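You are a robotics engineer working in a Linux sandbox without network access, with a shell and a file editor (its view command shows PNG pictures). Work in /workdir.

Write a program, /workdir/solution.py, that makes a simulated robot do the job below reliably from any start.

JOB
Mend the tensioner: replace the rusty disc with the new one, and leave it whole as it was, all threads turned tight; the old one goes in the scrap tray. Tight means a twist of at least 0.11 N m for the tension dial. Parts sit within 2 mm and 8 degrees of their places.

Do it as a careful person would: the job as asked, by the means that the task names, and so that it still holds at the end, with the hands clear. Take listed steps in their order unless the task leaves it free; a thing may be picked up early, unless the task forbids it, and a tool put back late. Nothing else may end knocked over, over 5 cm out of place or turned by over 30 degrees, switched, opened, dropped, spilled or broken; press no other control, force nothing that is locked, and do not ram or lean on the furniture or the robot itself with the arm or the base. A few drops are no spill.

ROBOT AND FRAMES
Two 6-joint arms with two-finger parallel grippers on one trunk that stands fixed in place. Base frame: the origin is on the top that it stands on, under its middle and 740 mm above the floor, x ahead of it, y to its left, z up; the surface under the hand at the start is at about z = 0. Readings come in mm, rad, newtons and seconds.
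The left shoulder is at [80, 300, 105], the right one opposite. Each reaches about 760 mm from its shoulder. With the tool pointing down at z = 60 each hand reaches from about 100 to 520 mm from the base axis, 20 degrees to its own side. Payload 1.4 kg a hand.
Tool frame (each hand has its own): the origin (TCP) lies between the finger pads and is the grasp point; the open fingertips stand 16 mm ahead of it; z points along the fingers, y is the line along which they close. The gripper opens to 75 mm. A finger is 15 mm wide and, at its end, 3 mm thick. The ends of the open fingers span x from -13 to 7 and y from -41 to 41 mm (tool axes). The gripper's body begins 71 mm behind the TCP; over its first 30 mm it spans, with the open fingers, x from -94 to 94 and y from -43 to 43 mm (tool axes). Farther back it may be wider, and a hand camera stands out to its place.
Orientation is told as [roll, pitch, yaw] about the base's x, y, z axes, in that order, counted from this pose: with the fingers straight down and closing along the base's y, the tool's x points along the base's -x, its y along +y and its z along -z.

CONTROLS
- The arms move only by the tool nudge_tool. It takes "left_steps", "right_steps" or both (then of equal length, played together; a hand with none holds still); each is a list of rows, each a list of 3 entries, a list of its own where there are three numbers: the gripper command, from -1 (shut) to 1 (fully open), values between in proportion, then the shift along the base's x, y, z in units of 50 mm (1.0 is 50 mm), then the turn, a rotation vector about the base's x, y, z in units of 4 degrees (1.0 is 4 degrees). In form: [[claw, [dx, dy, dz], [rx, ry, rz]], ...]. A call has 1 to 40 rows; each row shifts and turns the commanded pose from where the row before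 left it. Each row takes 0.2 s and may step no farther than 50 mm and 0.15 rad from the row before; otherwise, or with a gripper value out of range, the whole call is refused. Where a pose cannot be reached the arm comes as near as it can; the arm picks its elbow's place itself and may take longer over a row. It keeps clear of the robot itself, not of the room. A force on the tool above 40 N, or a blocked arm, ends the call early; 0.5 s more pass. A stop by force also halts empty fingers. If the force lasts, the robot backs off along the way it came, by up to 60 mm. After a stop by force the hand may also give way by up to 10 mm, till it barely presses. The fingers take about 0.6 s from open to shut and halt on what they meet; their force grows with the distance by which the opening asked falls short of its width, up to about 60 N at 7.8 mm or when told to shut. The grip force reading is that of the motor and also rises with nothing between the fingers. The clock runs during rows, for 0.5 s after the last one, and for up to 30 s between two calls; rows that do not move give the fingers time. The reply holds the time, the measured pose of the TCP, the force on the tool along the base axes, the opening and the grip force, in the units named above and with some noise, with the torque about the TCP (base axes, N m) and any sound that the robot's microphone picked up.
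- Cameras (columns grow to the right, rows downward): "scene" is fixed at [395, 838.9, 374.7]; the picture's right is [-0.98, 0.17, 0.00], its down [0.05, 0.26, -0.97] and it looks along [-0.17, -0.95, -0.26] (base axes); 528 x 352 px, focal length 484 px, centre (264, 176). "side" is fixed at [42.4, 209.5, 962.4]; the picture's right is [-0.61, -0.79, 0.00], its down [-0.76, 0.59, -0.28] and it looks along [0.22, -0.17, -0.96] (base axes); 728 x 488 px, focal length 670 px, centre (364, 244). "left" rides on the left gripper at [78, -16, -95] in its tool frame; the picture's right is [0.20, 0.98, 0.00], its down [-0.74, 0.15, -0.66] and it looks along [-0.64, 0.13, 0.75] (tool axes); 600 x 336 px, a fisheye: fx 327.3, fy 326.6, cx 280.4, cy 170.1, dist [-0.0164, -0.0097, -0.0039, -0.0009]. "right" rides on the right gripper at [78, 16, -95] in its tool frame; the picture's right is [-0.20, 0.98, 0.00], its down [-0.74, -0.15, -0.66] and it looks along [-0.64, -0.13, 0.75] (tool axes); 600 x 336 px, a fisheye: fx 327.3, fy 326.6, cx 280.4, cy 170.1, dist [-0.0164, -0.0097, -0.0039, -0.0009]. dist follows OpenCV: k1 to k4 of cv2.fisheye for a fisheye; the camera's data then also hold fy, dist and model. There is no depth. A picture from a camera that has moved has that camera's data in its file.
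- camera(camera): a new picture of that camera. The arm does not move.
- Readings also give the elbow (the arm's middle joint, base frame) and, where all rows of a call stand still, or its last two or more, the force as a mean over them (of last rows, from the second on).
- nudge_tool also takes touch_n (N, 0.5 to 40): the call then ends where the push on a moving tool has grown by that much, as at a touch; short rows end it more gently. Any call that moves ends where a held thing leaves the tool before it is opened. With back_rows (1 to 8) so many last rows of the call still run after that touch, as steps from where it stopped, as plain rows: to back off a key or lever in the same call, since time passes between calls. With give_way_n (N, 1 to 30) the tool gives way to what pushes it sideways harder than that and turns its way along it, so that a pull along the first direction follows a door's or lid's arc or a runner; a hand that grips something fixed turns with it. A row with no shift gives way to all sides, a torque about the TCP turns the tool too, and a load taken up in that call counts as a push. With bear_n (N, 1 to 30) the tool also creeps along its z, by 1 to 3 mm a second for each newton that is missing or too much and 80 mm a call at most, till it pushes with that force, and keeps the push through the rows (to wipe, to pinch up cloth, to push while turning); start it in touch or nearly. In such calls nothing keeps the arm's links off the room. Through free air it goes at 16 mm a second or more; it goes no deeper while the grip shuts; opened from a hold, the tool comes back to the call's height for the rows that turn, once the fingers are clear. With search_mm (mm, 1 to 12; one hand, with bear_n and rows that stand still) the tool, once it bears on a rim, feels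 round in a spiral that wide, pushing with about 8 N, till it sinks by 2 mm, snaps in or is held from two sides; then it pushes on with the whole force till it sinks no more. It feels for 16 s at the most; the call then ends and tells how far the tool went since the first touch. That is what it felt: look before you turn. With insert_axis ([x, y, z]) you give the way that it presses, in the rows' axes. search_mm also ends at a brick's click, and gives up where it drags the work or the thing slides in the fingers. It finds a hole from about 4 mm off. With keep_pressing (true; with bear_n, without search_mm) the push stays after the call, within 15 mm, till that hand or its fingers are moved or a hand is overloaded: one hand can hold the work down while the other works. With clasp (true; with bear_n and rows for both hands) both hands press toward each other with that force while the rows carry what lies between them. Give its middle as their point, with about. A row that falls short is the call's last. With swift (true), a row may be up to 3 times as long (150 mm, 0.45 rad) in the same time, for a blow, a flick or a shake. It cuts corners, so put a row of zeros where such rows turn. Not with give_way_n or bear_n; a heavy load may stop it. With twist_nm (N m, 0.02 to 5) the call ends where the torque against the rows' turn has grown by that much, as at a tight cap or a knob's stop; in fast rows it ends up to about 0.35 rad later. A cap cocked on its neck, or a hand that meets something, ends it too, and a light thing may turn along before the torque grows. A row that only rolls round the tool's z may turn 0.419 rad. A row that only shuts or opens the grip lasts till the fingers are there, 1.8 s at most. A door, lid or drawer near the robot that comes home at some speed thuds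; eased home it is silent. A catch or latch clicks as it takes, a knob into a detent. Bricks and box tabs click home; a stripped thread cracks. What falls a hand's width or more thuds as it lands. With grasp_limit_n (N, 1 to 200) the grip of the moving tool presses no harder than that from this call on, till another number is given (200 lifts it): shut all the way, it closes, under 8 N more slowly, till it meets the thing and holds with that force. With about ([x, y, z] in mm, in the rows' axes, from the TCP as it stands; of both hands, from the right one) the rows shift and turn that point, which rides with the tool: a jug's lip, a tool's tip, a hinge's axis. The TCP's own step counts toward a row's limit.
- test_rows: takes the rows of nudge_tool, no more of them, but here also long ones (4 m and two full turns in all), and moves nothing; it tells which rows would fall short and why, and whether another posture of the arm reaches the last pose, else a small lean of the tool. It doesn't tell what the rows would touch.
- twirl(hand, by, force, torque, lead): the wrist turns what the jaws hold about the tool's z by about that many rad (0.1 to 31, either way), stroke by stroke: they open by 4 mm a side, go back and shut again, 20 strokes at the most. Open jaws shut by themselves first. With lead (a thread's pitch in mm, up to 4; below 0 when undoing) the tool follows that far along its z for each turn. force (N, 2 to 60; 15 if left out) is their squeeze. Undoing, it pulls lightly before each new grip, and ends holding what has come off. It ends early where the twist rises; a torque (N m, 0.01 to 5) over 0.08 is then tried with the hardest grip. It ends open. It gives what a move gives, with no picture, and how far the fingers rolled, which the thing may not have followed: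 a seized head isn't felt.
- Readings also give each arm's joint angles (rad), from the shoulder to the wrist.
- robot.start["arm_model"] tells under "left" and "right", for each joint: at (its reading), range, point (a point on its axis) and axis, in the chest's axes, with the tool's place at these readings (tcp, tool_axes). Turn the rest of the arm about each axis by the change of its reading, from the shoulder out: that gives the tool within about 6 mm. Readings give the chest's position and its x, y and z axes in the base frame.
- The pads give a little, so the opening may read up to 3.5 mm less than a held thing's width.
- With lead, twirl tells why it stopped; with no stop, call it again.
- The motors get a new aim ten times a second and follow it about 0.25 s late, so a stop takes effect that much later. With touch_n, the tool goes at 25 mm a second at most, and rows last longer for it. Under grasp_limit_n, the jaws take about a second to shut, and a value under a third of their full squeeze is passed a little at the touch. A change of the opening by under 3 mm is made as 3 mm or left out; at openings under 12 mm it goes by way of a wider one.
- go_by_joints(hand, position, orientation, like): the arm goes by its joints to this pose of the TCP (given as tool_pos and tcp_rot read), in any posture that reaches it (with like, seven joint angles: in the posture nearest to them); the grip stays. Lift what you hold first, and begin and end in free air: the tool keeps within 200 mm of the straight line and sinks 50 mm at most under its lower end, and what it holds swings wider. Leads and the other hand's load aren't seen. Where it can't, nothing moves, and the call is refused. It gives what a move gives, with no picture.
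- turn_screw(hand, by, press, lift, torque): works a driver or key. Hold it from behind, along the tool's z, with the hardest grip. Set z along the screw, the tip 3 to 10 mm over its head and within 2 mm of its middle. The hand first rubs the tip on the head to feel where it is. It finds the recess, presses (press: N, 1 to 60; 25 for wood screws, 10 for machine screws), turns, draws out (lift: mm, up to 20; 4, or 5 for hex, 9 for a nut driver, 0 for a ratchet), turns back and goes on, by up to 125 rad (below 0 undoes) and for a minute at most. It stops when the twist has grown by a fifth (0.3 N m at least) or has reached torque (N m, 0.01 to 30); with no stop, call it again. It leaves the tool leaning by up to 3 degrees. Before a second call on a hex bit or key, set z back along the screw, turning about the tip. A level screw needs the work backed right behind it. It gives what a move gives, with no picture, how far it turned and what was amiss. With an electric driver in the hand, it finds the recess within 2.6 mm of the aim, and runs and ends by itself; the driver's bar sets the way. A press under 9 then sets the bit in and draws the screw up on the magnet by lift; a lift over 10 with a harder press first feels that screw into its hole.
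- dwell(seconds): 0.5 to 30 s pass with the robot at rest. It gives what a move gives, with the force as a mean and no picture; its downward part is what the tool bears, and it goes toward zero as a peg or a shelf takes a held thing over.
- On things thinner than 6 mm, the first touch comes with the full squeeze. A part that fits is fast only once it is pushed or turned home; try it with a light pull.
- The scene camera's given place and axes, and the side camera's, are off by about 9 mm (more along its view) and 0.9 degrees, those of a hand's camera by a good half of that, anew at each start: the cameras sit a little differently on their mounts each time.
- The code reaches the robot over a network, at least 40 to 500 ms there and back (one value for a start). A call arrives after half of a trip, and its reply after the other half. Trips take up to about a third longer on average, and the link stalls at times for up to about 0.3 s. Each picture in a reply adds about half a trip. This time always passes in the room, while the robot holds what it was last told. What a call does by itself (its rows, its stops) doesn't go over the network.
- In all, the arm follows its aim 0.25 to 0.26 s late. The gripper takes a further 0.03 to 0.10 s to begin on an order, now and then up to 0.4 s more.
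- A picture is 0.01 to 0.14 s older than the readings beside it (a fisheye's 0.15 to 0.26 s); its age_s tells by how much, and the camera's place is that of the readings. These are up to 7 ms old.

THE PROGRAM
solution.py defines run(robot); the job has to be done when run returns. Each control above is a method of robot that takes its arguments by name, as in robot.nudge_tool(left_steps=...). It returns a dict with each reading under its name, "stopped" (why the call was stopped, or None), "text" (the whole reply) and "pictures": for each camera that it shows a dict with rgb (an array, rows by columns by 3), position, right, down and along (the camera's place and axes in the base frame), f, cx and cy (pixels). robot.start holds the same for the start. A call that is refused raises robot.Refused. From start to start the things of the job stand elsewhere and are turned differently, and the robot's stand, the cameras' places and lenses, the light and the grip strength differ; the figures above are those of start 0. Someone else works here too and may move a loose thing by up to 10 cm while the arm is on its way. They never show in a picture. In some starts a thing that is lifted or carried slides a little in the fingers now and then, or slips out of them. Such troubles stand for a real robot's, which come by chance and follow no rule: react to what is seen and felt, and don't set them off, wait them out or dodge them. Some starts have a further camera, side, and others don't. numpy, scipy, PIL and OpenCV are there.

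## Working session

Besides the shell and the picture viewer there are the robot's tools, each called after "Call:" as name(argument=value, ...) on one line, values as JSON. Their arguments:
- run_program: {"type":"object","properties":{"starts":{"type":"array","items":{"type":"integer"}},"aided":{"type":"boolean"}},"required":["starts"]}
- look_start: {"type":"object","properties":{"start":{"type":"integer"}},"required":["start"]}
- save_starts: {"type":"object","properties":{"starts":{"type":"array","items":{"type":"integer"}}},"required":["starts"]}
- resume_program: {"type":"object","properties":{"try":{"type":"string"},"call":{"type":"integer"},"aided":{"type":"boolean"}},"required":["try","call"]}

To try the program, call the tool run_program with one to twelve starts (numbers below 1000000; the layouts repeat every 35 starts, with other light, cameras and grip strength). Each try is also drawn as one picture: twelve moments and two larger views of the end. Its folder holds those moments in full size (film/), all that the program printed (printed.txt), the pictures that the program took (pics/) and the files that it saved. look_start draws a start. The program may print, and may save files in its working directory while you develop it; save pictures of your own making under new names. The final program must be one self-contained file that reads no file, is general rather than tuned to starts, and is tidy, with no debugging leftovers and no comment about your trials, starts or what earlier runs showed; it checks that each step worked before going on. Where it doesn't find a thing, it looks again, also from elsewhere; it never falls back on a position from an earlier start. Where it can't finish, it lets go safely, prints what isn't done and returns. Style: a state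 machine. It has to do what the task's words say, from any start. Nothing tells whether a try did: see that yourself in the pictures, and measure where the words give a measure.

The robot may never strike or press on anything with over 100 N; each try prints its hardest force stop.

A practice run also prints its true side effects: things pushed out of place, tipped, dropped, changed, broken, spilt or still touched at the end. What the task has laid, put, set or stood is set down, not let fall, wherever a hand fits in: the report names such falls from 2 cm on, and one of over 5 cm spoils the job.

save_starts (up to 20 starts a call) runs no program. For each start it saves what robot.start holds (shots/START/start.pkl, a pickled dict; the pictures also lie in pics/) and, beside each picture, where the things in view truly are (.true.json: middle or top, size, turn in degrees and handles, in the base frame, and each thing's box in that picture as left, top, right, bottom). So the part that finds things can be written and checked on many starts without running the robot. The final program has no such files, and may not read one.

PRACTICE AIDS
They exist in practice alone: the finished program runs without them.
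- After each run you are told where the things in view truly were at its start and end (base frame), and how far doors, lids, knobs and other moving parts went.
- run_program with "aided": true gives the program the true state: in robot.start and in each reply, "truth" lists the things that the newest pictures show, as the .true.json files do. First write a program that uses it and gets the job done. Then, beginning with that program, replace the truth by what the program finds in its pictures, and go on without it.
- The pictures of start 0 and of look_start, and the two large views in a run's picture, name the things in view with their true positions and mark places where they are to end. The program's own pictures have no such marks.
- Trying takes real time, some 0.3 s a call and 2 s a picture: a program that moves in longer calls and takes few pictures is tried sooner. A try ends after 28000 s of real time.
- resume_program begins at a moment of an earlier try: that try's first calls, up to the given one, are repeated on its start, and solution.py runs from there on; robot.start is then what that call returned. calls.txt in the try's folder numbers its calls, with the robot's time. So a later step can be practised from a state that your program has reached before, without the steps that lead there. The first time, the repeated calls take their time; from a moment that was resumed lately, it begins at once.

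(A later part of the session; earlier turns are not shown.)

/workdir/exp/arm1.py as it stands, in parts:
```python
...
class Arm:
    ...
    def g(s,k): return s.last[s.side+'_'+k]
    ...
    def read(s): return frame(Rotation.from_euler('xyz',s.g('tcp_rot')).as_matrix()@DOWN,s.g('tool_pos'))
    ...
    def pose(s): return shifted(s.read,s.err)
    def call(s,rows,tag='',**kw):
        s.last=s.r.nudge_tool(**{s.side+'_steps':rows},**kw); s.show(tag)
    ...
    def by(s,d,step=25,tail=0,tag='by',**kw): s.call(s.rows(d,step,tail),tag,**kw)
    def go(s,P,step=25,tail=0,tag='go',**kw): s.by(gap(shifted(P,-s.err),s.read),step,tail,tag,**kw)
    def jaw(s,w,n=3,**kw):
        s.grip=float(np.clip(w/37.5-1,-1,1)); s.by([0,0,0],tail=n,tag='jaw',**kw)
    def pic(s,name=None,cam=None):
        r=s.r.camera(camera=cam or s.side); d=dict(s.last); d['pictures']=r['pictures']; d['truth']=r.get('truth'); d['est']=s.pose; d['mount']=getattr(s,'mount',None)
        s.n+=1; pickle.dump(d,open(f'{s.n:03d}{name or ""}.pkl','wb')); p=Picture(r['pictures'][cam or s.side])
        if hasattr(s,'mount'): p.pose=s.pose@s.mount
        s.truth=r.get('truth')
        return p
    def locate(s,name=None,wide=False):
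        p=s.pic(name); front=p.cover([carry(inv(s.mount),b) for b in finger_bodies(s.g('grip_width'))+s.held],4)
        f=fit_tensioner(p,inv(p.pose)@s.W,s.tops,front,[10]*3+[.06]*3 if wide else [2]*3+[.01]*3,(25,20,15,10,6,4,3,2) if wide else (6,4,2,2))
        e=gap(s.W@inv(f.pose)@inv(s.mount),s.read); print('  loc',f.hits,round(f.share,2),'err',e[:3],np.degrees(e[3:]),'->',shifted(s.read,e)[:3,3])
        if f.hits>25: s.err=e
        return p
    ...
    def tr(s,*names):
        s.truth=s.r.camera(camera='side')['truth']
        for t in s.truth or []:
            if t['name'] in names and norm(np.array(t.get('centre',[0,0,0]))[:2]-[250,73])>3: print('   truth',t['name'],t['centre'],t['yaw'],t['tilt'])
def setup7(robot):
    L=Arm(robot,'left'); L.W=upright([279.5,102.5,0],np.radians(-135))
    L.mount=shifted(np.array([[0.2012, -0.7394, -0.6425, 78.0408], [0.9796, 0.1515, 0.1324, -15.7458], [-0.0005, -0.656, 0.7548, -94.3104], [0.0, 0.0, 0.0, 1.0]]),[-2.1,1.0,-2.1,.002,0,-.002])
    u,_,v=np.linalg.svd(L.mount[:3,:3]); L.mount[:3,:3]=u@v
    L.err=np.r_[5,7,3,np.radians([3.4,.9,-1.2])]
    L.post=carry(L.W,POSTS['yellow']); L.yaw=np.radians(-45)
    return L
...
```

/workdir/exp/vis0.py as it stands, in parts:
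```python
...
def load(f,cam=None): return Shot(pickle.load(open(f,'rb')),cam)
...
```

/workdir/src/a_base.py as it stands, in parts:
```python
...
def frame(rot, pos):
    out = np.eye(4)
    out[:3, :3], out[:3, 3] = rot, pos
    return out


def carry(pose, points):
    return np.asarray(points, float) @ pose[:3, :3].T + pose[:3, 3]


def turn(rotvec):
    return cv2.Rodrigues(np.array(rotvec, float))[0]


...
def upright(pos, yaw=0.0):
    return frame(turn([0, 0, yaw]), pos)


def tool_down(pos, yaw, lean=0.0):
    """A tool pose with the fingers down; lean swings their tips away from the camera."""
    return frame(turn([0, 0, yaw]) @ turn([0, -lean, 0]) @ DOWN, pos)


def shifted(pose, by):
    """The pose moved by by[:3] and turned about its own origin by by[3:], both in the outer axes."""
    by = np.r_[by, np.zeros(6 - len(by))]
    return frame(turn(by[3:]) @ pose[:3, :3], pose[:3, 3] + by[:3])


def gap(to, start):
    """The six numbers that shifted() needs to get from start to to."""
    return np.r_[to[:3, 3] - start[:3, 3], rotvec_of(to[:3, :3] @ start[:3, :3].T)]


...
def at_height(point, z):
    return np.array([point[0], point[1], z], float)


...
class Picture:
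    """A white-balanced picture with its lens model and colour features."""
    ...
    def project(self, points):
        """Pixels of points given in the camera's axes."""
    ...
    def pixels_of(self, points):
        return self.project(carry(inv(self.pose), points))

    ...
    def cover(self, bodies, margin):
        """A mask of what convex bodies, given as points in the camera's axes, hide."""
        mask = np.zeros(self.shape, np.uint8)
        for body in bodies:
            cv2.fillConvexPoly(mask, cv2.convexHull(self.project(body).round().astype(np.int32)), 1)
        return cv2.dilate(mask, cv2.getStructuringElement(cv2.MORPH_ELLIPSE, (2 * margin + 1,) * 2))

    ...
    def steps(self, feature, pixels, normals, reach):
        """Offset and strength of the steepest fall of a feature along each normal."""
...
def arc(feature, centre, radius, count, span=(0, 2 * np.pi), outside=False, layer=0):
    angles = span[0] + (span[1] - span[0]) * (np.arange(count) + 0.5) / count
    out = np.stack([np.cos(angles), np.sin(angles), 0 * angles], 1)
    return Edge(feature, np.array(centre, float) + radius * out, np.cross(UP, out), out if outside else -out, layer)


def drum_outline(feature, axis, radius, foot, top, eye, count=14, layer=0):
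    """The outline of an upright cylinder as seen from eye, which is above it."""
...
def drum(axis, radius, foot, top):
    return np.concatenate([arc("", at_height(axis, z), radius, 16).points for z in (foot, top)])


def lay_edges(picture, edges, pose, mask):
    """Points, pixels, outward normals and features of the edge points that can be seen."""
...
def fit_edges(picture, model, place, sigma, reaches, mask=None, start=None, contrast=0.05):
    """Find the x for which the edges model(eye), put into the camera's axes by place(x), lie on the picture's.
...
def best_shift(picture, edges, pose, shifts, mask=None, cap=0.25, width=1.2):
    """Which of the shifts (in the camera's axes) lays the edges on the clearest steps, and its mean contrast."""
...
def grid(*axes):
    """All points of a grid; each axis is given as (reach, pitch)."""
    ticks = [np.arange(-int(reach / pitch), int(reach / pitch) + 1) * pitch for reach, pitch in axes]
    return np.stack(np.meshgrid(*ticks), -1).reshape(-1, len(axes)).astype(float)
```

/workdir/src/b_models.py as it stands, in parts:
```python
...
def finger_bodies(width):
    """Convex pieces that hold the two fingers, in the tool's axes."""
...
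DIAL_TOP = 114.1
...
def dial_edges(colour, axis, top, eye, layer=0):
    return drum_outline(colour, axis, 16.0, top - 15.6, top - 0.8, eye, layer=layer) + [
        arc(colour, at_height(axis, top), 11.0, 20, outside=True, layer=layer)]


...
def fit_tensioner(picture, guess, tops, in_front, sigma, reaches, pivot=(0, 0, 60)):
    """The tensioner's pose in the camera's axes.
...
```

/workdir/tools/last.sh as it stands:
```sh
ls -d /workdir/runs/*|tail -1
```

View /workdir/tmp/m.png

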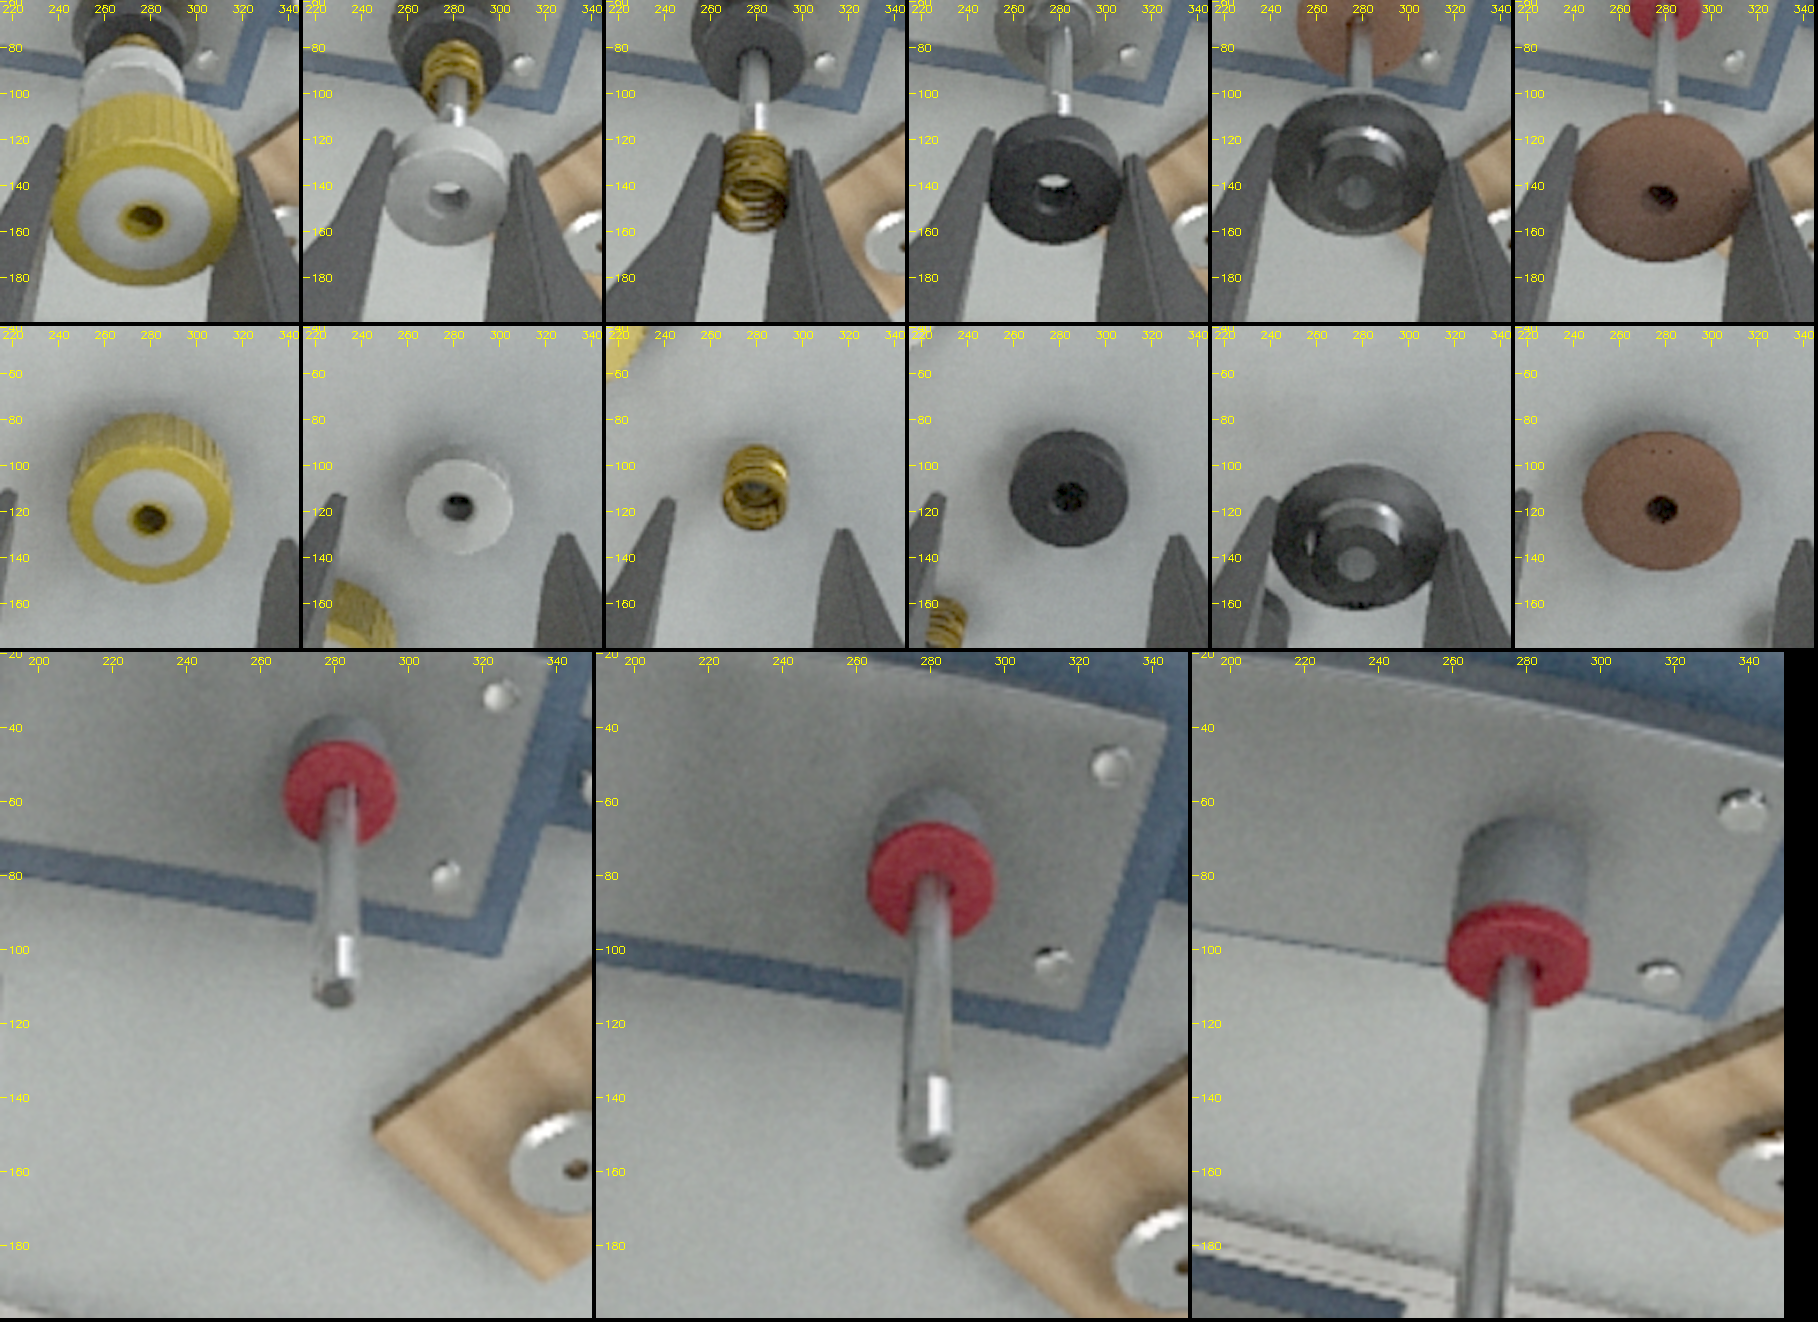

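```bash
cd /workdir; cat > exp/g7.py <<'E'
exec(open('src/a_base.py').read()+open('src/b_models.py').read()+open('exp/arm1.py').read())
print=builtins.print
import glob
class Rb: start=pickle.load(open('shots/7/start.pkl','rb'))
L=setup7(Rb); am=Rb.start['arm_model']['left']
def chain(q):
    M=np.eye(4); out=[]
    for a,p,q0,qi in zip(am['axis'],am['point'],am['at'],q):
        a=np.array(a); p=np.array(p)+[0,0,105]
        if not a.any(): continue
        out.append((M[:3,:3]@a,carry(M,p))); R=turn(a/norm(a)*(qi-q0)); M=M@frame(R,p-R@p)
    return out
A=[];B=[];Q=[]
for d,C in pickle.load(open('tmp/poses.pkl','rb')):
    L.last=d; A.append(np.array([np.r_[np.cross(a,L.read[:3,3]-p),a] for a,p in chain(d['left_joint angles'])]).T); B.append(gap(C@inv(L.mount),L.read)); Q.append(L.read[:3,3])
n0=len(A)
for f in sorted(glob.glob('runs/008_start7/*.pkl')):
    if not any(k in f for k in('top','held','bare')): continue
    d=pickle.load(open(f,'rb')); L.last=d; p=Picture(d['pictures']['left']); p.pose=d['est']@L.mount
    front=p.cover([carry(inv(L.mount),b) for b in finger_bodies(L.g('grip_width'))+[drum(np.zeros(3),16,0,16)]],4)
    ft=fit_tensioner(p,inv(p.pose)@L.W,{'yellow':98,'green':DIAL_TOP},front,[5]*3+[.03]*3,(15,10,6,4,2,2))
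    A.append(np.array([np.r_[np.cross(a,L.read[:3,3]-p),a] for a,p in chain(d['left_joint angles'])]).T); B.append(gap(L.W@inv(ft.pose)@inv(L.mount),L.read)); Q.append(L.read[:3,3])
w=np.r_[1,1,1,300,300,300]; X=[np.hstack([a,np.eye(6)[:,:3]]) for a in A]
pr=np.diag(1/np.r_[[.04]*6,[20]*3])*.5
x=np.linalg.lstsq(np.vstack([a*w[:,None] for a in X]+[pr]),np.concatenate([b*w for b in B]+[np.zeros(9)]),rcond=None)[0]; print(np.degrees(x[:6]),x[6:])
r=np.array([b-a@x for a,b in zip(X,B)]); r[:,3:]=np.degrees(r[:,3:]); print(r.std(0),abs(r).max(0)); print(r[:n0].mean(0),r[n0:].mean(0))
for f,t in zip(sorted(glob.glob('runs/008_start7/*down.pkl')),[(326,255),(286,285),(364,291),(327,320),(286,349),(248,247)]):
    d=pickle.load(open(f,'rb')); L.last=d; a=np.array([np.r_[np.cross(a,L.read[:3,3]-p),a] for a,p in chain(d['left_joint angles'])]).T
    e=np.hstack([a,np.eye(6)[:,:3]])@x; P=shifted(L.read,e); print(P[:3,3]-[*t,0],np.degrees(P[:2,2]))
E
python3 exp/g7.py
```

```text
[ 0.65 -0.26  1.79  1.32  2.38 -0.62] [11.77 -2.82  4.92]
[0.33 0.55 0.31 0.15 0.1  0.14] [1.02 1.4  1.03 0.56 0.41 0.3 ]
[ 0.   -0.13 -0.03 -0.   -0.02  0.  ] [-0.01  0.2   0.04  0.01  0.03 -0.  ]
[-4.09  0.84 18.57] [-1.42 -0.75]
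[-4.7   0.13 18.06] [-2.06 -0.97]
[-2.08  2.49 19.32] [-1.87 -1.13]
[-3.91  2.38 17.57] [-1.97 -1.32]
[-3.74  0.72 19.77] [-2.24 -1.92]
[-4.73  1.77 18.54] [-1.17 -0.71]
```

```bash
cd /workdir; cat > src/c_parts.py <<'E'
# ---------------------------------------------------------------- the parts

ORIGIN = np.zeros(3)
POST_TOP = 106.0

# seat: height of the underside on the post; width: where the fingers take it;
# clear: how far above the underside the fingertips stay.
Part = namedtuple("Part", "name seat height radius width clear edges")


def hole(radius, z, feature="any"):
    return arc(feature, [0, 0, z], radius, 12, outside=True)


def yellow_dial_edges(eye):
    return dial_edges("yellow", ORIGIN, 16.1, eye)


def white_collar_edges(eye):
    return drum_outline("any", ORIGIN, 11.0, 0.3, 7.8, eye, 16) + [hole(3.7, 8.0)]


def spring_edges(eye):
    return drum_outline("yellow", ORIGIN, 6.3, 0.7, 15.3, eye, 10)


def black_collar_edges(eye):
    return drum_outline("dark", ORIGIN, 12.0, 0.3, 7.7, eye, 16)


def upper_disc_edges(eye):
    return drum_outline("any", ORIGIN, 16.0, 1.0, 2.8, eye, 22)


def lower_disc_edges(eye):
    return drum_outline("any", ORIGIN, 16.0, 7.2, 9.0, eye, 22) + [hole(3.4, 10.0)]


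DIAL = Part("tension dial", 98, 16, 16, 32, 2.5, yellow_dial_edges)
WHITE_COLLAR = Part("spring collar", 90, 8, 11, 22, 1.2, white_collar_edges)
SPRING = Part("tension spring", 74, 16, 6.5, 13, 3.0, spring_edges)
BLACK_COLLAR = Part("release collar", 66, 8, 12, 24, 1.2, black_collar_edges)
UPPER_DISC = Part("disc", 56, 10, 16, 16, 4.5, upper_disc_edges)
RUSTY_DISC = Part("rusty disc", 46, 10, 16, 32, 3.0, lower_disc_edges)
NEW_DISC = RUSTY_DISC._replace(name="new disc")


def fit_part(picture, part, guess, sigma, search, mask):
    """The part's pose near guess, both in the axes of picture.pose; sigma is for its place and its two tilts."""
    camera = inv(picture.pose)
    start = np.zeros(5)
    if search:
        moves = grid((search, 0.7), (search, 0.7), (min(2 * sigma[2], 4), 2))
        shift, _ = best_shift(picture, part.edges(inv(camera @ guess)[:3, 3]), camera @ guess,
                              moves @ camera[:3, :3].T, mask, cap=0.15)
        start[:3] = shift @ camera[:3, :3]
    fit = fit_edges(picture, part.edges, lambda x: camera @ shifted(guess, x), sigma, (3, 2, 2),
                    lambda pose: mask, start, contrast=0.025)
    return fit._replace(pose=shifted(guess, fit.x))


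E
cat > exp/g8.py <<'E'
exec(open('src/a_base.py').read()+open('src/b_models.py').read()+open('src/c_parts.py').read()+open('exp/arm1.py').read())
print=builtins.print
import glob
class Rb: start=pickle.load(open('shots/7/start.pkl','rb'))
L=setup7(Rb); ims=[]
PP=[DIAL,WHITE_COLLAR,SPRING,BLACK_COLLAR,UPPER_DISC,RUSTY_DISC]; tips=[2,1.5,4,1.5,2.5,2]
def draw(p,part,pose,mask,rgb):
    c=inv(p.pose)@pose; pts,px,n,ft=lay_edges(p,part.edges(inv(c)[:3,3]),c,mask); o=np.array([p.steps(f,a[None],b[None],2) for f,a,b in zip(ft,px,n)])[:,:,0]
    m=p.pixels_of(carry(pose,[0,0,5])); x0,y0=int(m[0]-50),int(m[1]-50); sc=3
    im=cv2.resize((255*(rgb[y0:y0+100,x0:x0+100,::-1]/255.)**.6).astype(np.uint8),None,fx=sc,fy=sc,interpolation=cv2.INTER_CUBIC)
    for q,(d,s) in zip(px,o): cv2.circle(im,(int((q[0]-x0+.5)*sc),int((q[1]-y0+.5)*sc)),1,(0,255,0) if abs(d)<.5 and s>.025 else (0,0,255),-1)
    k=0; out=[]
    for e in part.edges(inv(c)[:3,3]):
        sel=[i for i,q in enumerate(pts) if (norm(e.points-q,axis=1)<1e-6).any()]; out.append(np.median(o[sel,0]) if sel else 9)
    return im,np.array(out)
for kind in('park','held'):
  row=[]
  for part,tip,f in zip(PP,tips,sorted(glob.glob(f'runs/008_start7/*{kind}.pkl'))):
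    d=pickle.load(open(f,'rb')); L.last=d; p=Picture(d['pictures']['left']); p.pose=d['est']@L.mount
    mask=p.cover([carry(inv(L.mount),b) for b in finger_bodies(L.g('grip_width'))],2)
    held=kind=='held' or part is UPPER_DISC
    g=upright(d['est'][:3,3]-[0,0,16+tip+(0 if held else 24)])
    ft=fit_part(p,part,g,[5,5,3,.02,.02],4,mask); im,o=draw(p,part,ft.pose,mask,d['pictures']['left']['rgb']); row.append(im)
    print(kind,part.name[:9],ft.hits,round(ft.share,2),'in tool',carry(inv(d['est']),ft.pose[:3,3]),np.degrees(ft.x[3:]),'sp',ft.spread[:3],o)
  ims.append(np.hstack(row))
cv2.imwrite('tmp/m.png',np.vstack(ims))
# post top
for f in sorted(glob.glob('runs/008_start7/*bare.pkl'))[:2]:
    d=pickle.load(open(f,'rb')); L.last=d; p=Picture(d['pictures']['left']); p.pose=d['est']@L.mount
    front=p.cover([carry(inv(L.mount),b) for b in finger_bodies(75)],4)
    ft=fit_tensioner(p,inv(p.pose)@L.W,{'yellow':46,'green':DIAL_TOP},front,[5]*3+[.03]*3,(6,4,2,2))
    print([(z,p.project(carry(ft.pose,[-42,0,z])).round(1).tolist()) for z in(46,96,98,102,104,106)])
E
python3 exp/g8.py
```

```text
park tension d 55 0.98 in tool [-2.1   1.57 42.05] [ 1.03 -1.23] sp [0.28 0.14 0.41] [-0.13 -0.06 -0.07  0.19 -0.14]
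park spring co 35 0.67 in tool [-3.8   2.87 41.51] [ 0.17 -0.22] sp [0.54 0.14 0.87] [ 0.03  0.1  -1.   -0.91  0.76]
park tension s 24 0.86 in tool [-2.22  1.38 47.74] [-0.33 -0.75] sp [0.8  0.18 1.45] [-0.4  -0.21  1.12  0.25]
park release c 40 1.0 in tool [-0.91  3.1  40.67] [ 0.31 -0.06] sp [0.39 0.11 0.63] [ 0.02 -0.01  0.3  -0.01]
park disc 33 1.0 in tool [-1.41  0.31 19.74] [-0.2   0.84] sp [0.57 0.12 0.84] [-0.02 -0.04]
park rusty dis 55 0.98 in tool [-1.79  0.55 39.67] [ 0.68 -0.52] sp [0.45 0.12 0.62] [0.08 0.   0.49]
held tension d 40 1.0 in tool [-1.3   0.01 18.45] [-0.37 -0.11] sp [0.28 0.21 0.37] [-0.03 -0.13  9.    9.   -0.12]
held spring co 25 0.74 in tool [-1.79  0.13 16.93] [-0.41  0.16] sp [0.48 0.33 0.72] [-0.01  0.1   9.    9.    1.08]
held tension s 11 1.0 in tool [-0.83  0.75 21.53] [-0.19 -0.05] sp [0.68 0.53 1.24] [-0.04 -0.03  9.    9.  ]
held release c 24 1.0 in tool [-1.31  0.14 17.94] [0.1  0.13] sp [0.43 0.3  0.68] [ 0.03 -0.01  9.    9.  ]
held disc 30 0.91 in tool [-1.93  0.34 20.63] [0.8  0.97] sp [0.56 0.36 0.94] [ 0.01 -0.04]
held rusty dis 42 0.95 in tool [-1.4   0.05 18.81] [0.45 0.25] sp [0.52 0.38 0.76] [ 0.05 -0.05  0.42]
[(46, [280.7, 60.0]), (96, [280.5, 98.4]), (98, [280.4, 100.4]), (102, [280.4, 104.5]), (104, [280.4, 106.7]), (106, [280.4, 108.9])]
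[(46, [279.2, 84.2]), (96, [278.7, 136.0]), (98, [278.7, 138.8]), (102, [278.7, 144.5]), (104, [278.7, 147.4]), (106, [278.6, 150.5])]
```

View /workdir/tmp/m.png

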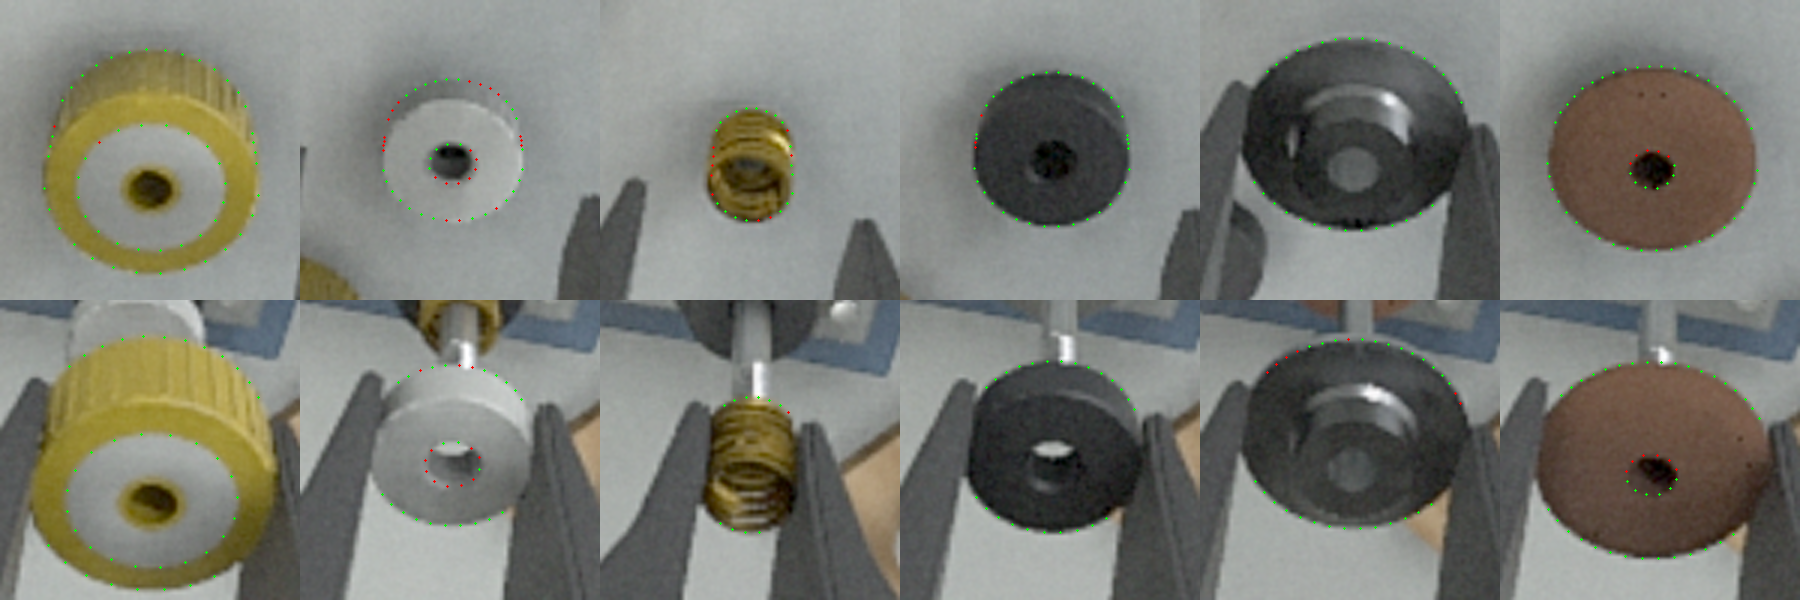

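```bash
cd /workdir; sed -i 's/POST_TOP = 106.0/POST_TOP = 108.0/; s/hole(3.7, 8.0)/hole(3.3, 8.0)/; s/hole(3.4, 10.0)/hole(3.2, 10.0)/' src/c_parts.py; cat > exp/g9.py <<'E'
exec(open('exp/g8.py').read().split("for kind in")[0])
fs=sorted(glob.glob('runs/008_start7/*.pkl'))
for part,f in zip(PP[1:],[f for f in fs if 'grip' in f]):
  i=fs.index(f); top=max(k for k in range(i) if 'top' in fs[k])
  for g in (fs[top],fs[i-1],f,fs[i+1]):
    d=pickle.load(open(g,'rb')); L.last=d; p=Picture(d['pictures']['left']); p.pose=d['est']@L.mount
    mask=p.cover([carry(inv(L.mount),b) for b in finger_bodies(L.g('grip_width'))],2)
    front=p.cover([carry(inv(L.mount),b) for b in finger_bodies(L.g('grip_width'))+([drum(ORIGIN,16,0,16)] if 'held' in g else [])],4)
    t=fit_tensioner(p,inv(p.pose)@L.W,{'yellow':part.seat+part.height,'green':DIAL_TOP},front,[3]*3+[.02]*3,(6,4,2,2))
    p.pose=L.W@inv(t.pose); tool=p.pose@inv(L.mount)
    g0=upright(at_height(L.post,part.seat)) if 'held' not in g else upright(tool[:3,3]-[0,0,17])
    ft=fit_part(p,part,g0,[5,5,3,.005,.005],2,mask)
    print(part.name[:9],g[-11:-4],t.hits,t.spread[:3],ft.hits,'fit in tool',carry(inv(tool),ft.pose[:3,3]),'true in tool',carry(inv(tool),g0[:3,3]),ft.spread[:3])
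E
python3 exp/g9.py
```

```text
spring co /013top 158 [0.1  0.13 0.2 ] 33 fit in tool [ 1.52  0.37 46.47] true in tool [ 1.19  0.32 47.29] [0.38 0.25 0.86]
spring co rt7/016 153 [0.09 0.12 0.14] 37 fit in tool [-1.61  0.55 14.82] true in tool [-1.55  0.55 14.88] [0.32 0.22 0.55]
spring co 017grip 161 [0.1  0.12 0.15] 20 fit in tool [-1.54 -0.   16.57] true in tool [-0.86  0.24 15.61] [0.41 0.28 0.69]
spring co 018held 157 [0.1  0.14 0.2 ] 25 fit in tool [-1.8   0.13 17.01] true in tool [ 0.02 -0.02 17.  ] [0.42 0.28 0.67]
tension s /022top 148 [0.1  0.14 0.21] 18 fit in tool [ 3.2  -0.25 59.34] true in tool [ 2.68 -0.36 60.35] [0.71 0.46 1.77]
tension s rt7/025 149 [0.1  0.12 0.12] 20 fit in tool [-0.87  0.7  21.85] true in tool [ 0.47  0.19 19.5 ] [0.62 0.41 1.15]
tension s 026grip 160 [0.09 0.12 0.12] 8 fit in tool [ 0.47  0.27 19.58] true in tool [ 0.43  0.25 19.54] [1.41 0.89 2.74]
tension s 027held 157 [0.1  0.13 0.2 ] 10 fit in tool [-0.46  0.72 21.02] true in tool [-0.07 -0.   17.  ] [0.67 0.54 1.18]
release c /031top 162 [0.1  0.13 0.2 ] 18 fit in tool [-1.13  1.4  65.96] true in tool [ 1.18  1.29 69.05] [0.68 0.39 1.64]
release c rt7/034 142 [0.1  0.12 0.11] 22 fit in tool [-1.17 -0.43 18.19] true in tool [ 0.43 -0.64 15.96] [0.38 0.28 0.61]
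release c 035grip 155 [0.1  0.12 0.11] 15 fit in tool [-1.88  0.19 18.58] true in tool [-0.3  -0.53 16.29] [0.45 0.39 0.77]
release c 036held 160 [0.1  0.13 0.2 ] 24 fit in tool [-1.33  0.14 17.96] true in tool [ 0.05 -0.   17.  ] [0.34 0.24 0.57]
disc /040top 164 [0.1  0.14 0.21] 26 fit in tool [-2.56  1.7  81.15] true in tool [-1.6   1.29 80.77] [0.43 0.32 1.19]
disc rt7/043 137 [0.11 0.13 0.12] 34 fit in tool [-0.29 -1.01 19.6 ] true in tool [-0.12 -1.02 19.23] [0.28 0.19 0.48]
disc 044grip 138 [0.1  0.13 0.12] 31 fit in tool [-0.1  -0.05 18.71] true in tool [ 0.02 -0.33 18.28] [0.32 0.22 0.54]
disc 045held 164 [0.1  0.13 0.19] 29 fit in tool [-2.44  0.43 21.4 ] true in tool [ 0.04  0.03 17.  ] [0.37 0.25 0.59]
rusty dis /049top 168 [0.1  0.13 0.2 ] 47 fit in tool [ 1.24  0.63 90.7 ] true in tool [ 0.97  0.69 89.92] [0.32 0.23 0.89]
rusty dis rt7/052 127 [0.11 0.15 0.12] 47 fit in tool [-1.38 -0.41 18.69] true in tool [-1.44 -0.18 17.9 ] [0.27 0.19 0.42]
rusty dis 053grip 134 [0.11 0.15 0.12] 32 fit in tool [-1.77  0.32 19.22] true in tool [-1.42 -0.16 18.15] [0.36 0.23 0.55]
rusty dis 054held 162 [0.1  0.13 0.2 ] 43 fit in tool [-1.55  0.1  18.98] true in tool [ 0.02  0.02 17.  ] [0.3  0.21 0.47]
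```

```bash
cd /workdir; tail -2 runs/008_start7/calls.txt; cat >> exp/arm1.py <<'E'
def fmask(L,p,m=2): return p.cover([carry(inv(L.mount),b) for b in finger_bodies(L.g('grip_width'))],m)
def pick(L,part,xy,z0=0,force=25):
    yaw=np.radians(-10); e0=L.err.copy()
    L.jaw(min(75,2*part.radius+20),n=0); c=np.array([*xy,z0],float)
    L.go(tool_down(at_height(c,135),yaw)); L.go(tool_down(at_height(c,60),yaw),tail=1)
    p=L.pic(); f=fit_part(p,part,upright(c),[10,10,2,.01,.01],16,fmask(L,p)); c=f.pose[:3,3]; print('  part',f.hits,c)
    for k in range(2):
        L.go(tool_down(c+[0,0,16+part.clear],yaw),step=10,tail=1)
        p=L.pic('pre'); f=fit_part(p,part,upright(c),[3,3,2,.01,.01],3,fmask(L,p)); c=f.pose[:3,3]; print('  part',f.hits,c,'in tool',carry(inv(L.pose),c))
    L.jaw(0,n=0,grasp_limit_n=force); L.inhand=inv(L.pose)@upright(c); L.inhand[1,3]=0
    L.go(tool_down(at_height(c,135),yaw),step=12); L.held=[carry(L.inhand,drum(ORIGIN,part.radius,0,part.height))]
def seehand(L,p,part,sz=.4):
    p.pose=L.pose@L.mount
    f=fit_part(p,part,L.pose@L.inhand,[2,2,sz,.03,.03],0,fmask(L,p)); print('  held',f.hits,'tool',carry(inv(L.pose),f.pose[:3,3]),'post',f.pose[:3,3]-L.post,'tilt',np.degrees(f.pose[:2,2])); return f.pose
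E
cat > exp/e6.py <<'E'
def run(robot):
    L=setup7(robot); L.err[:3]=[3.3,7.9,0]; L.tops['yellow']=46; P=lambda z,y=0:tool_down(at_height(L.post,z),L.yaw+np.radians(y))
    r=robot.test_rows(left_steps=[[1,[-3,2.6,0],[0,0,0]],[1,[0,0,-2.3],[0,0,0]]]); print({k:v for k,v in r.items() if k!='truth'})
    r=robot.test_rows(left_steps=[[1,[0,1,0],[0,0,0]]]); print({k:v for k,v in r.items() if k!='truth'})
    L.locate(); part=RUSTY_DISC
    pick(L,part,(250,251)); L.go(P(135)); 
    def align(off):
        for k in range(4):
            p=L.locate(); H=seehand(L,p,part); d=at_height(L.post,POST_TOP+2)+[*off,0]-H[:3,3]
            if norm(d[:2])<.4 and abs(d[2])<1.2: break
            L.by(d,step=10,tail=1)
    for off in [(0,0),(0,0),(.7,0),(0,1.2),(-1.2,0),(1.5,-1.5)]:
        print('==== off',off); align(off)
        L.by([0,0,-8],step=2,tail=1,tag='down'); p=L.locate('dn'); H=seehand(L,p,part)
        if H[2,3]>POST_TOP-2.5:
            L.by([0,0,4]); L.call([[L.grip,[0,0,0],[0,0,0]]]*3,'search',bear_n=4,search_mm=4); print([l for l in L.last['text'].split('\n') if not l.startswith(('left_','right_','chest','time'))]); p=L.locate('se'); H=seehand(L,p,part)
        L.tr(part.name); L.go(P(133),step=10)
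E
cat src/a_base.py src/b_models.py src/c_parts.py exp/arm1.py exp/e6.py > solution.py
```

```text
204 320.3 s camera
205 321.9 s nudge_tool
```

Call:
resume_program(try="008_start7", call=205, aided=true)

```text
start 7: the program ran to its end; ended at 436 s after 85 calls; force stops 0; side effects: tension worn is still touched; picture: runs/009_start7/film.png
truly, at the start (base frame, mm): felt washer middle [309.0, 132.0, 44.0], turned -135.0 degrees; new disc middle [427.0, 123.0, 13.0], turned -170.0 degrees; disc middle [309.0, 132.0, 61.0], turned -135.0 degrees; release collar middle [309.0, 132.0, 70.0], turned -135.0 degrees; tension spring middle [309.0, 132.0, 82.0], turned -135.0 degrees; spring collar middle [309.0, 132.0, 94.0], turned -135.0 degrees; felt washer middle [250.0, 73.0, 44.0], turned -135.0 degrees; disc middle [250.0, 73.0, 51.0], turned -135.0 degrees; disc middle [250.0, 73.0, 61.0], turned -135.0 degrees; release collar middle [250.0, 73.0, 70.0], turned -135.0 degrees; tension spring middle [250.0, 73.0, 82.0], turned -135.0 degrees; spring collar middle [250.0, 73.0, 94.0], turned -135.0 degrees; tension dial middle [309.0, 132.0, 106.0], turned -135.0 degrees; tension dial middle [250.0, 73.0, 106.0], turned -135.0 degrees; rusty disc middle [309.0, 132.0, 51.0], turned -135.0 degrees; scrap tray top [138.0, -81.0, 4.0], turned -135.0 degrees
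truly, at the end (base frame, mm): felt washer middle [309.0, 133.0, 44.0], turned -153.0 degrees; new disc middle [427.0, 123.0, 13.0], turned -170.0 degrees; disc middle [287.0, 346.0, 5.0], turned -108.0 degrees; release collar middle [327.0, 320.0, 4.0], turned -100.0 degrees; tension spring middle [364.0, 291.0, 8.0], turned -100.0 degrees; spring collar middle [286.0, 285.0, 4.0], turned -100.0 degrees; felt washer middle [250.0, 73.0, 44.0], turned -135.0 degrees; disc middle [250.0, 73.0, 51.0], turned -135.0 degrees; disc middle [250.0, 73.0, 61.0], turned -135.0 degrees; release collar middle [250.0, 73.0, 70.0], turned -135.0 degrees; tension spring middle [250.0, 73.0, 82.0], turned -135.0 degrees; spring collar middle [250.0, 73.0, 94.0], turned -135.0 degrees; tension dial middle [326.0, 255.0, 8.0], turned -27.0 degrees; tension dial middle [250.0, 73.0, 106.0], turned -135.0 degrees; rusty disc middle [310.0, 131.0, 116.0], turned -151.0 degrees; scrap tray top [138.0, -81.0, 4.0], turned -135.0 degrees
```

```bash
cd /workdir; d=$(sh tools/last.sh); head -2 $d/log.txt | cut -c1-900;  tail -n +3 $d/log.txt | grep -v -E '^(by|go|  loc|jaw)' | cut -c1-420
```

```text
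{'stopped': None, 'text': "left hand would fall short: row 2 (row 2: the arm would meet the robot's body; short by 74.0 mm and 0.0 rad; no clear posture reaches the last pose from here; it does with the tool turned by [-0.384, 0.367, -0.035] rad about the base axes)", 'left hand would fall short': "row 2 (row 2: the arm would meet the robot's body; short by 74.0 mm and 0.0 rad; no clear posture reaches the last pose from here; it does with the tool turned by [-0.384, 0.367, -0.035] rad about the base axes)", 'pictures': {}}
{'stopped': None, 'text': 'every row is in reach', 'every row is in reach': '', 'pictures': {}}
  part 56 [251.48 250.93   0.16]
  part 53 [250.72 249.76   0.23] in tool [ 0.97 -0.22 19.91]
  part 54 [251.12 249.53  -0.14] in tool [-0.24 -0.28 18.68]
==== off (0, 0)
  held 44 tool [-0.82  0.12 18.85] post [ -0.59   0.27 117.78] tilt [-1.21  0.31]
  held 44 tool [-0.84  0.13 18.85] post [ -0.72   0.22 111.53] tilt [-1.12  0.03]
  held 44 tool [-0.84  0.12 18.85] post [ -0.22   0.12 110.54] tilt [-1.08  0.04]
down t345.7 p [308.62 131.98 121.79] tilt [-0.11 -0.51] F [-0.5, 0.4, 0.5] T [-0.03, 0.05, 0.03] w 30.4 24.5 
  held 44 tool [-0.8   0.11 18.84] post [  0.26  -0.36 102.6 ] tilt [-1.03  0.24]
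   truth rusty disc [309.0, 132.0, 108.0] -152.0 178
==== off (0, 0)
  held 42 tool [-0.83  0.12 18.86] post [  1.35  -0.03 112.1 ] tilt [-1.23  0.  ]
  held 43 tool [-0.83  0.11 18.84] post [  0.29   0.65 110.13] tilt [-1.02 -0.29]
  held 42 tool [-0.83  0.13 18.85] post [ -0.03   0.13 110.13] tilt [-1.01 -0.32]
down t353.4 p [308.53 132.34 121.28] tilt [-0.12 -0.04] F [0.2, -0.8, 0.6] T [0.03, 0.0, 0.0] w 30.4 24.7 
  held 43 tool [-0.81  0.13 18.84] post [ -0.14  -0.05 102.48] tilt [-0.85 -0.1 ]
   truth rusty disc [309.0, 132.0, 107.0] -152.0 178
==== off (0.7, 0)
  held 44 tool [-0.84  0.12 18.86] post [  1.61  -1.34 114.7 ] tilt [-1.29 -0.14]
  held 43 tool [-0.82  0.11 18.85] post [ -0.4   -0.13 109.73] tilt [-0.81 -0.45]
  held 42 tool [-0.82  0.12 18.85] post [ -0.    -0.17 109.71] tilt [-0.96 -0.34]
  held 43 tool [-0.82  0.12 18.85] post [  0.05  -0.15 109.68] tilt [-0.97 -0.31]
down t363.8 p [308.96 133.53 119.84] tilt [-0.17 -0.01] F [-0.2, -0.2, 0.2] T [0.02, 0.02, -0.04] w 30.4 24.2 
  held 44 tool [-0.78  0.09 18.83] post [  0.29   0.49 101.21] tilt [-0.73 -0.29]
   truth rusty disc [309.0, 133.0, 106.0] -153.0 178
==== off (0, 1.2)
  held 44 tool [-0.82  0.13 18.86] post [  0.76  -0.22 110.87] tilt [-0.97 -0.46]
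  held 42 tool [-0.81  0.11 18.86] post [  1.28  -0.12 111.79] tilt [-1.05 -0.24]
  held 44 tool [-0.8   0.11 18.84] post [ -1.08   2.03 110.07] tilt [-0.8  -0.31]
  held 44 tool [-0.81  0.11 18.86] post [ -1.12   2.1  110.1 ] tilt [-0.87 -0.3 ]
down t374.2 p [308.9  132.91 124.76] tilt [ 0.08 -0.34] F [0.4, -0.1, 0.0] T [-0.01, 0.02, 0.0] w 30.4 24.6 
  held 42 tool [-0.77  0.13 18.84] post [  0.42   0.44 106.1 ] tilt [-1.12 -0.09]
search t397.1 p [309.95 131.99  64.03] tilt [-1.12  0.48] F [0.0, 0.5, 5.0] T [-0.02, -0.01, 0.03] w 30.4 24.4 
["left joints allow a turn about the tool's z of: [1.92, -2.269]", 'the left tool went since the first touch: [0.3, 0.1, -0.2]']
  held 34 tool [-0.9   0.18 18.91] post [ 0.54 -0.2  45.57] tilt [ 0.8  -0.47]
   truth rusty disc [309.0, 132.0, 51.0] -152.0 179
==== off (-1.2, 0)
  held 43 tool [-0.82  0.09 18.87] post [  0.61  -0.43 103.56] tilt [ 0.03 -0.8 ]
  held 42 tool [-0.8   0.11 18.84] post [  3.54  -2.46 110.37] tilt [-0.84 -0.36]
  held 43 tool [-0.8   0.09 18.85] post [  2.44  -1.79 111.71] tilt [-1.61  0.15]
  held 43 tool [-0.8   0.11 18.85] post [ -1.17   0.35 108.99] tilt [-1.4   0.14]
down t407.2 p [308.16 133.15 119.93] tilt [ 1.32 -0.71] F [1.6, -0.1, -1.3] T [0.02, 0.01, -0.01] w 30.4 24.7 
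  held 44 tool [-0.83  0.1  18.87] post [ -0.18  -0.25 101.15] tilt [-2.08  0.39]
   truth rusty disc [308.0, 132.0, 106.0] -151.0 177
==== off (1.5, -1.5)
  held 43 tool [-0.82  0.12 18.84] post [  1.1   -0.59 114.54] tilt [-1.19 -0.38]
  held 42 tool [-0.82  0.12 18.85] post [  1.1   -0.72 110.9 ] tilt [-1.25 -0.28]
  held 42 tool [-0.81  0.11 18.86] post [  1.07  -0.81 110.79] tilt [-1.2  -0.31]
  held 43 tool [-0.83  0.1  18.87] post [  0.83  -1.9  110.42] tilt [-1.3  -0.37]
down t417.6 p [310.47 130.88 127.28] tilt [ 1.04 -0.52] F [0.3, -0.2, 5.9] T [0.02, 0.04, -0.03] w 30.4 24.4 
  held 43 tool [-0.83  0.11 18.86] post [  1.48  -2.28 109.  ] tilt [-1.65 -0.05]
search t432.7 p [308.19 132.3   65.24] tilt [-0.35 -0.64] F [0.0, -0.3, 0.4] T [-0.01, -0.01, 0.01] w 30.4 24.6 ank and bears again, or is held from two sides; the commanded pose is now the measured one
["left joints allow a turn about the tool's z of: [1.92, -2.269]", 'the left tool went since the first touch: [-1.3, 2.5, -62.9]', 'stopped in row 3 (left hand): it sank and bears again, or is held from two sides; the commanded pose is now the measured one']
  held 38 tool [-0.89  0.14 18.92] post [-0.27  0.06 45.69] tilt [0.15 0.18]
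   truth rusty disc [309.0, 132.0, 51.0] -151.0 179
```

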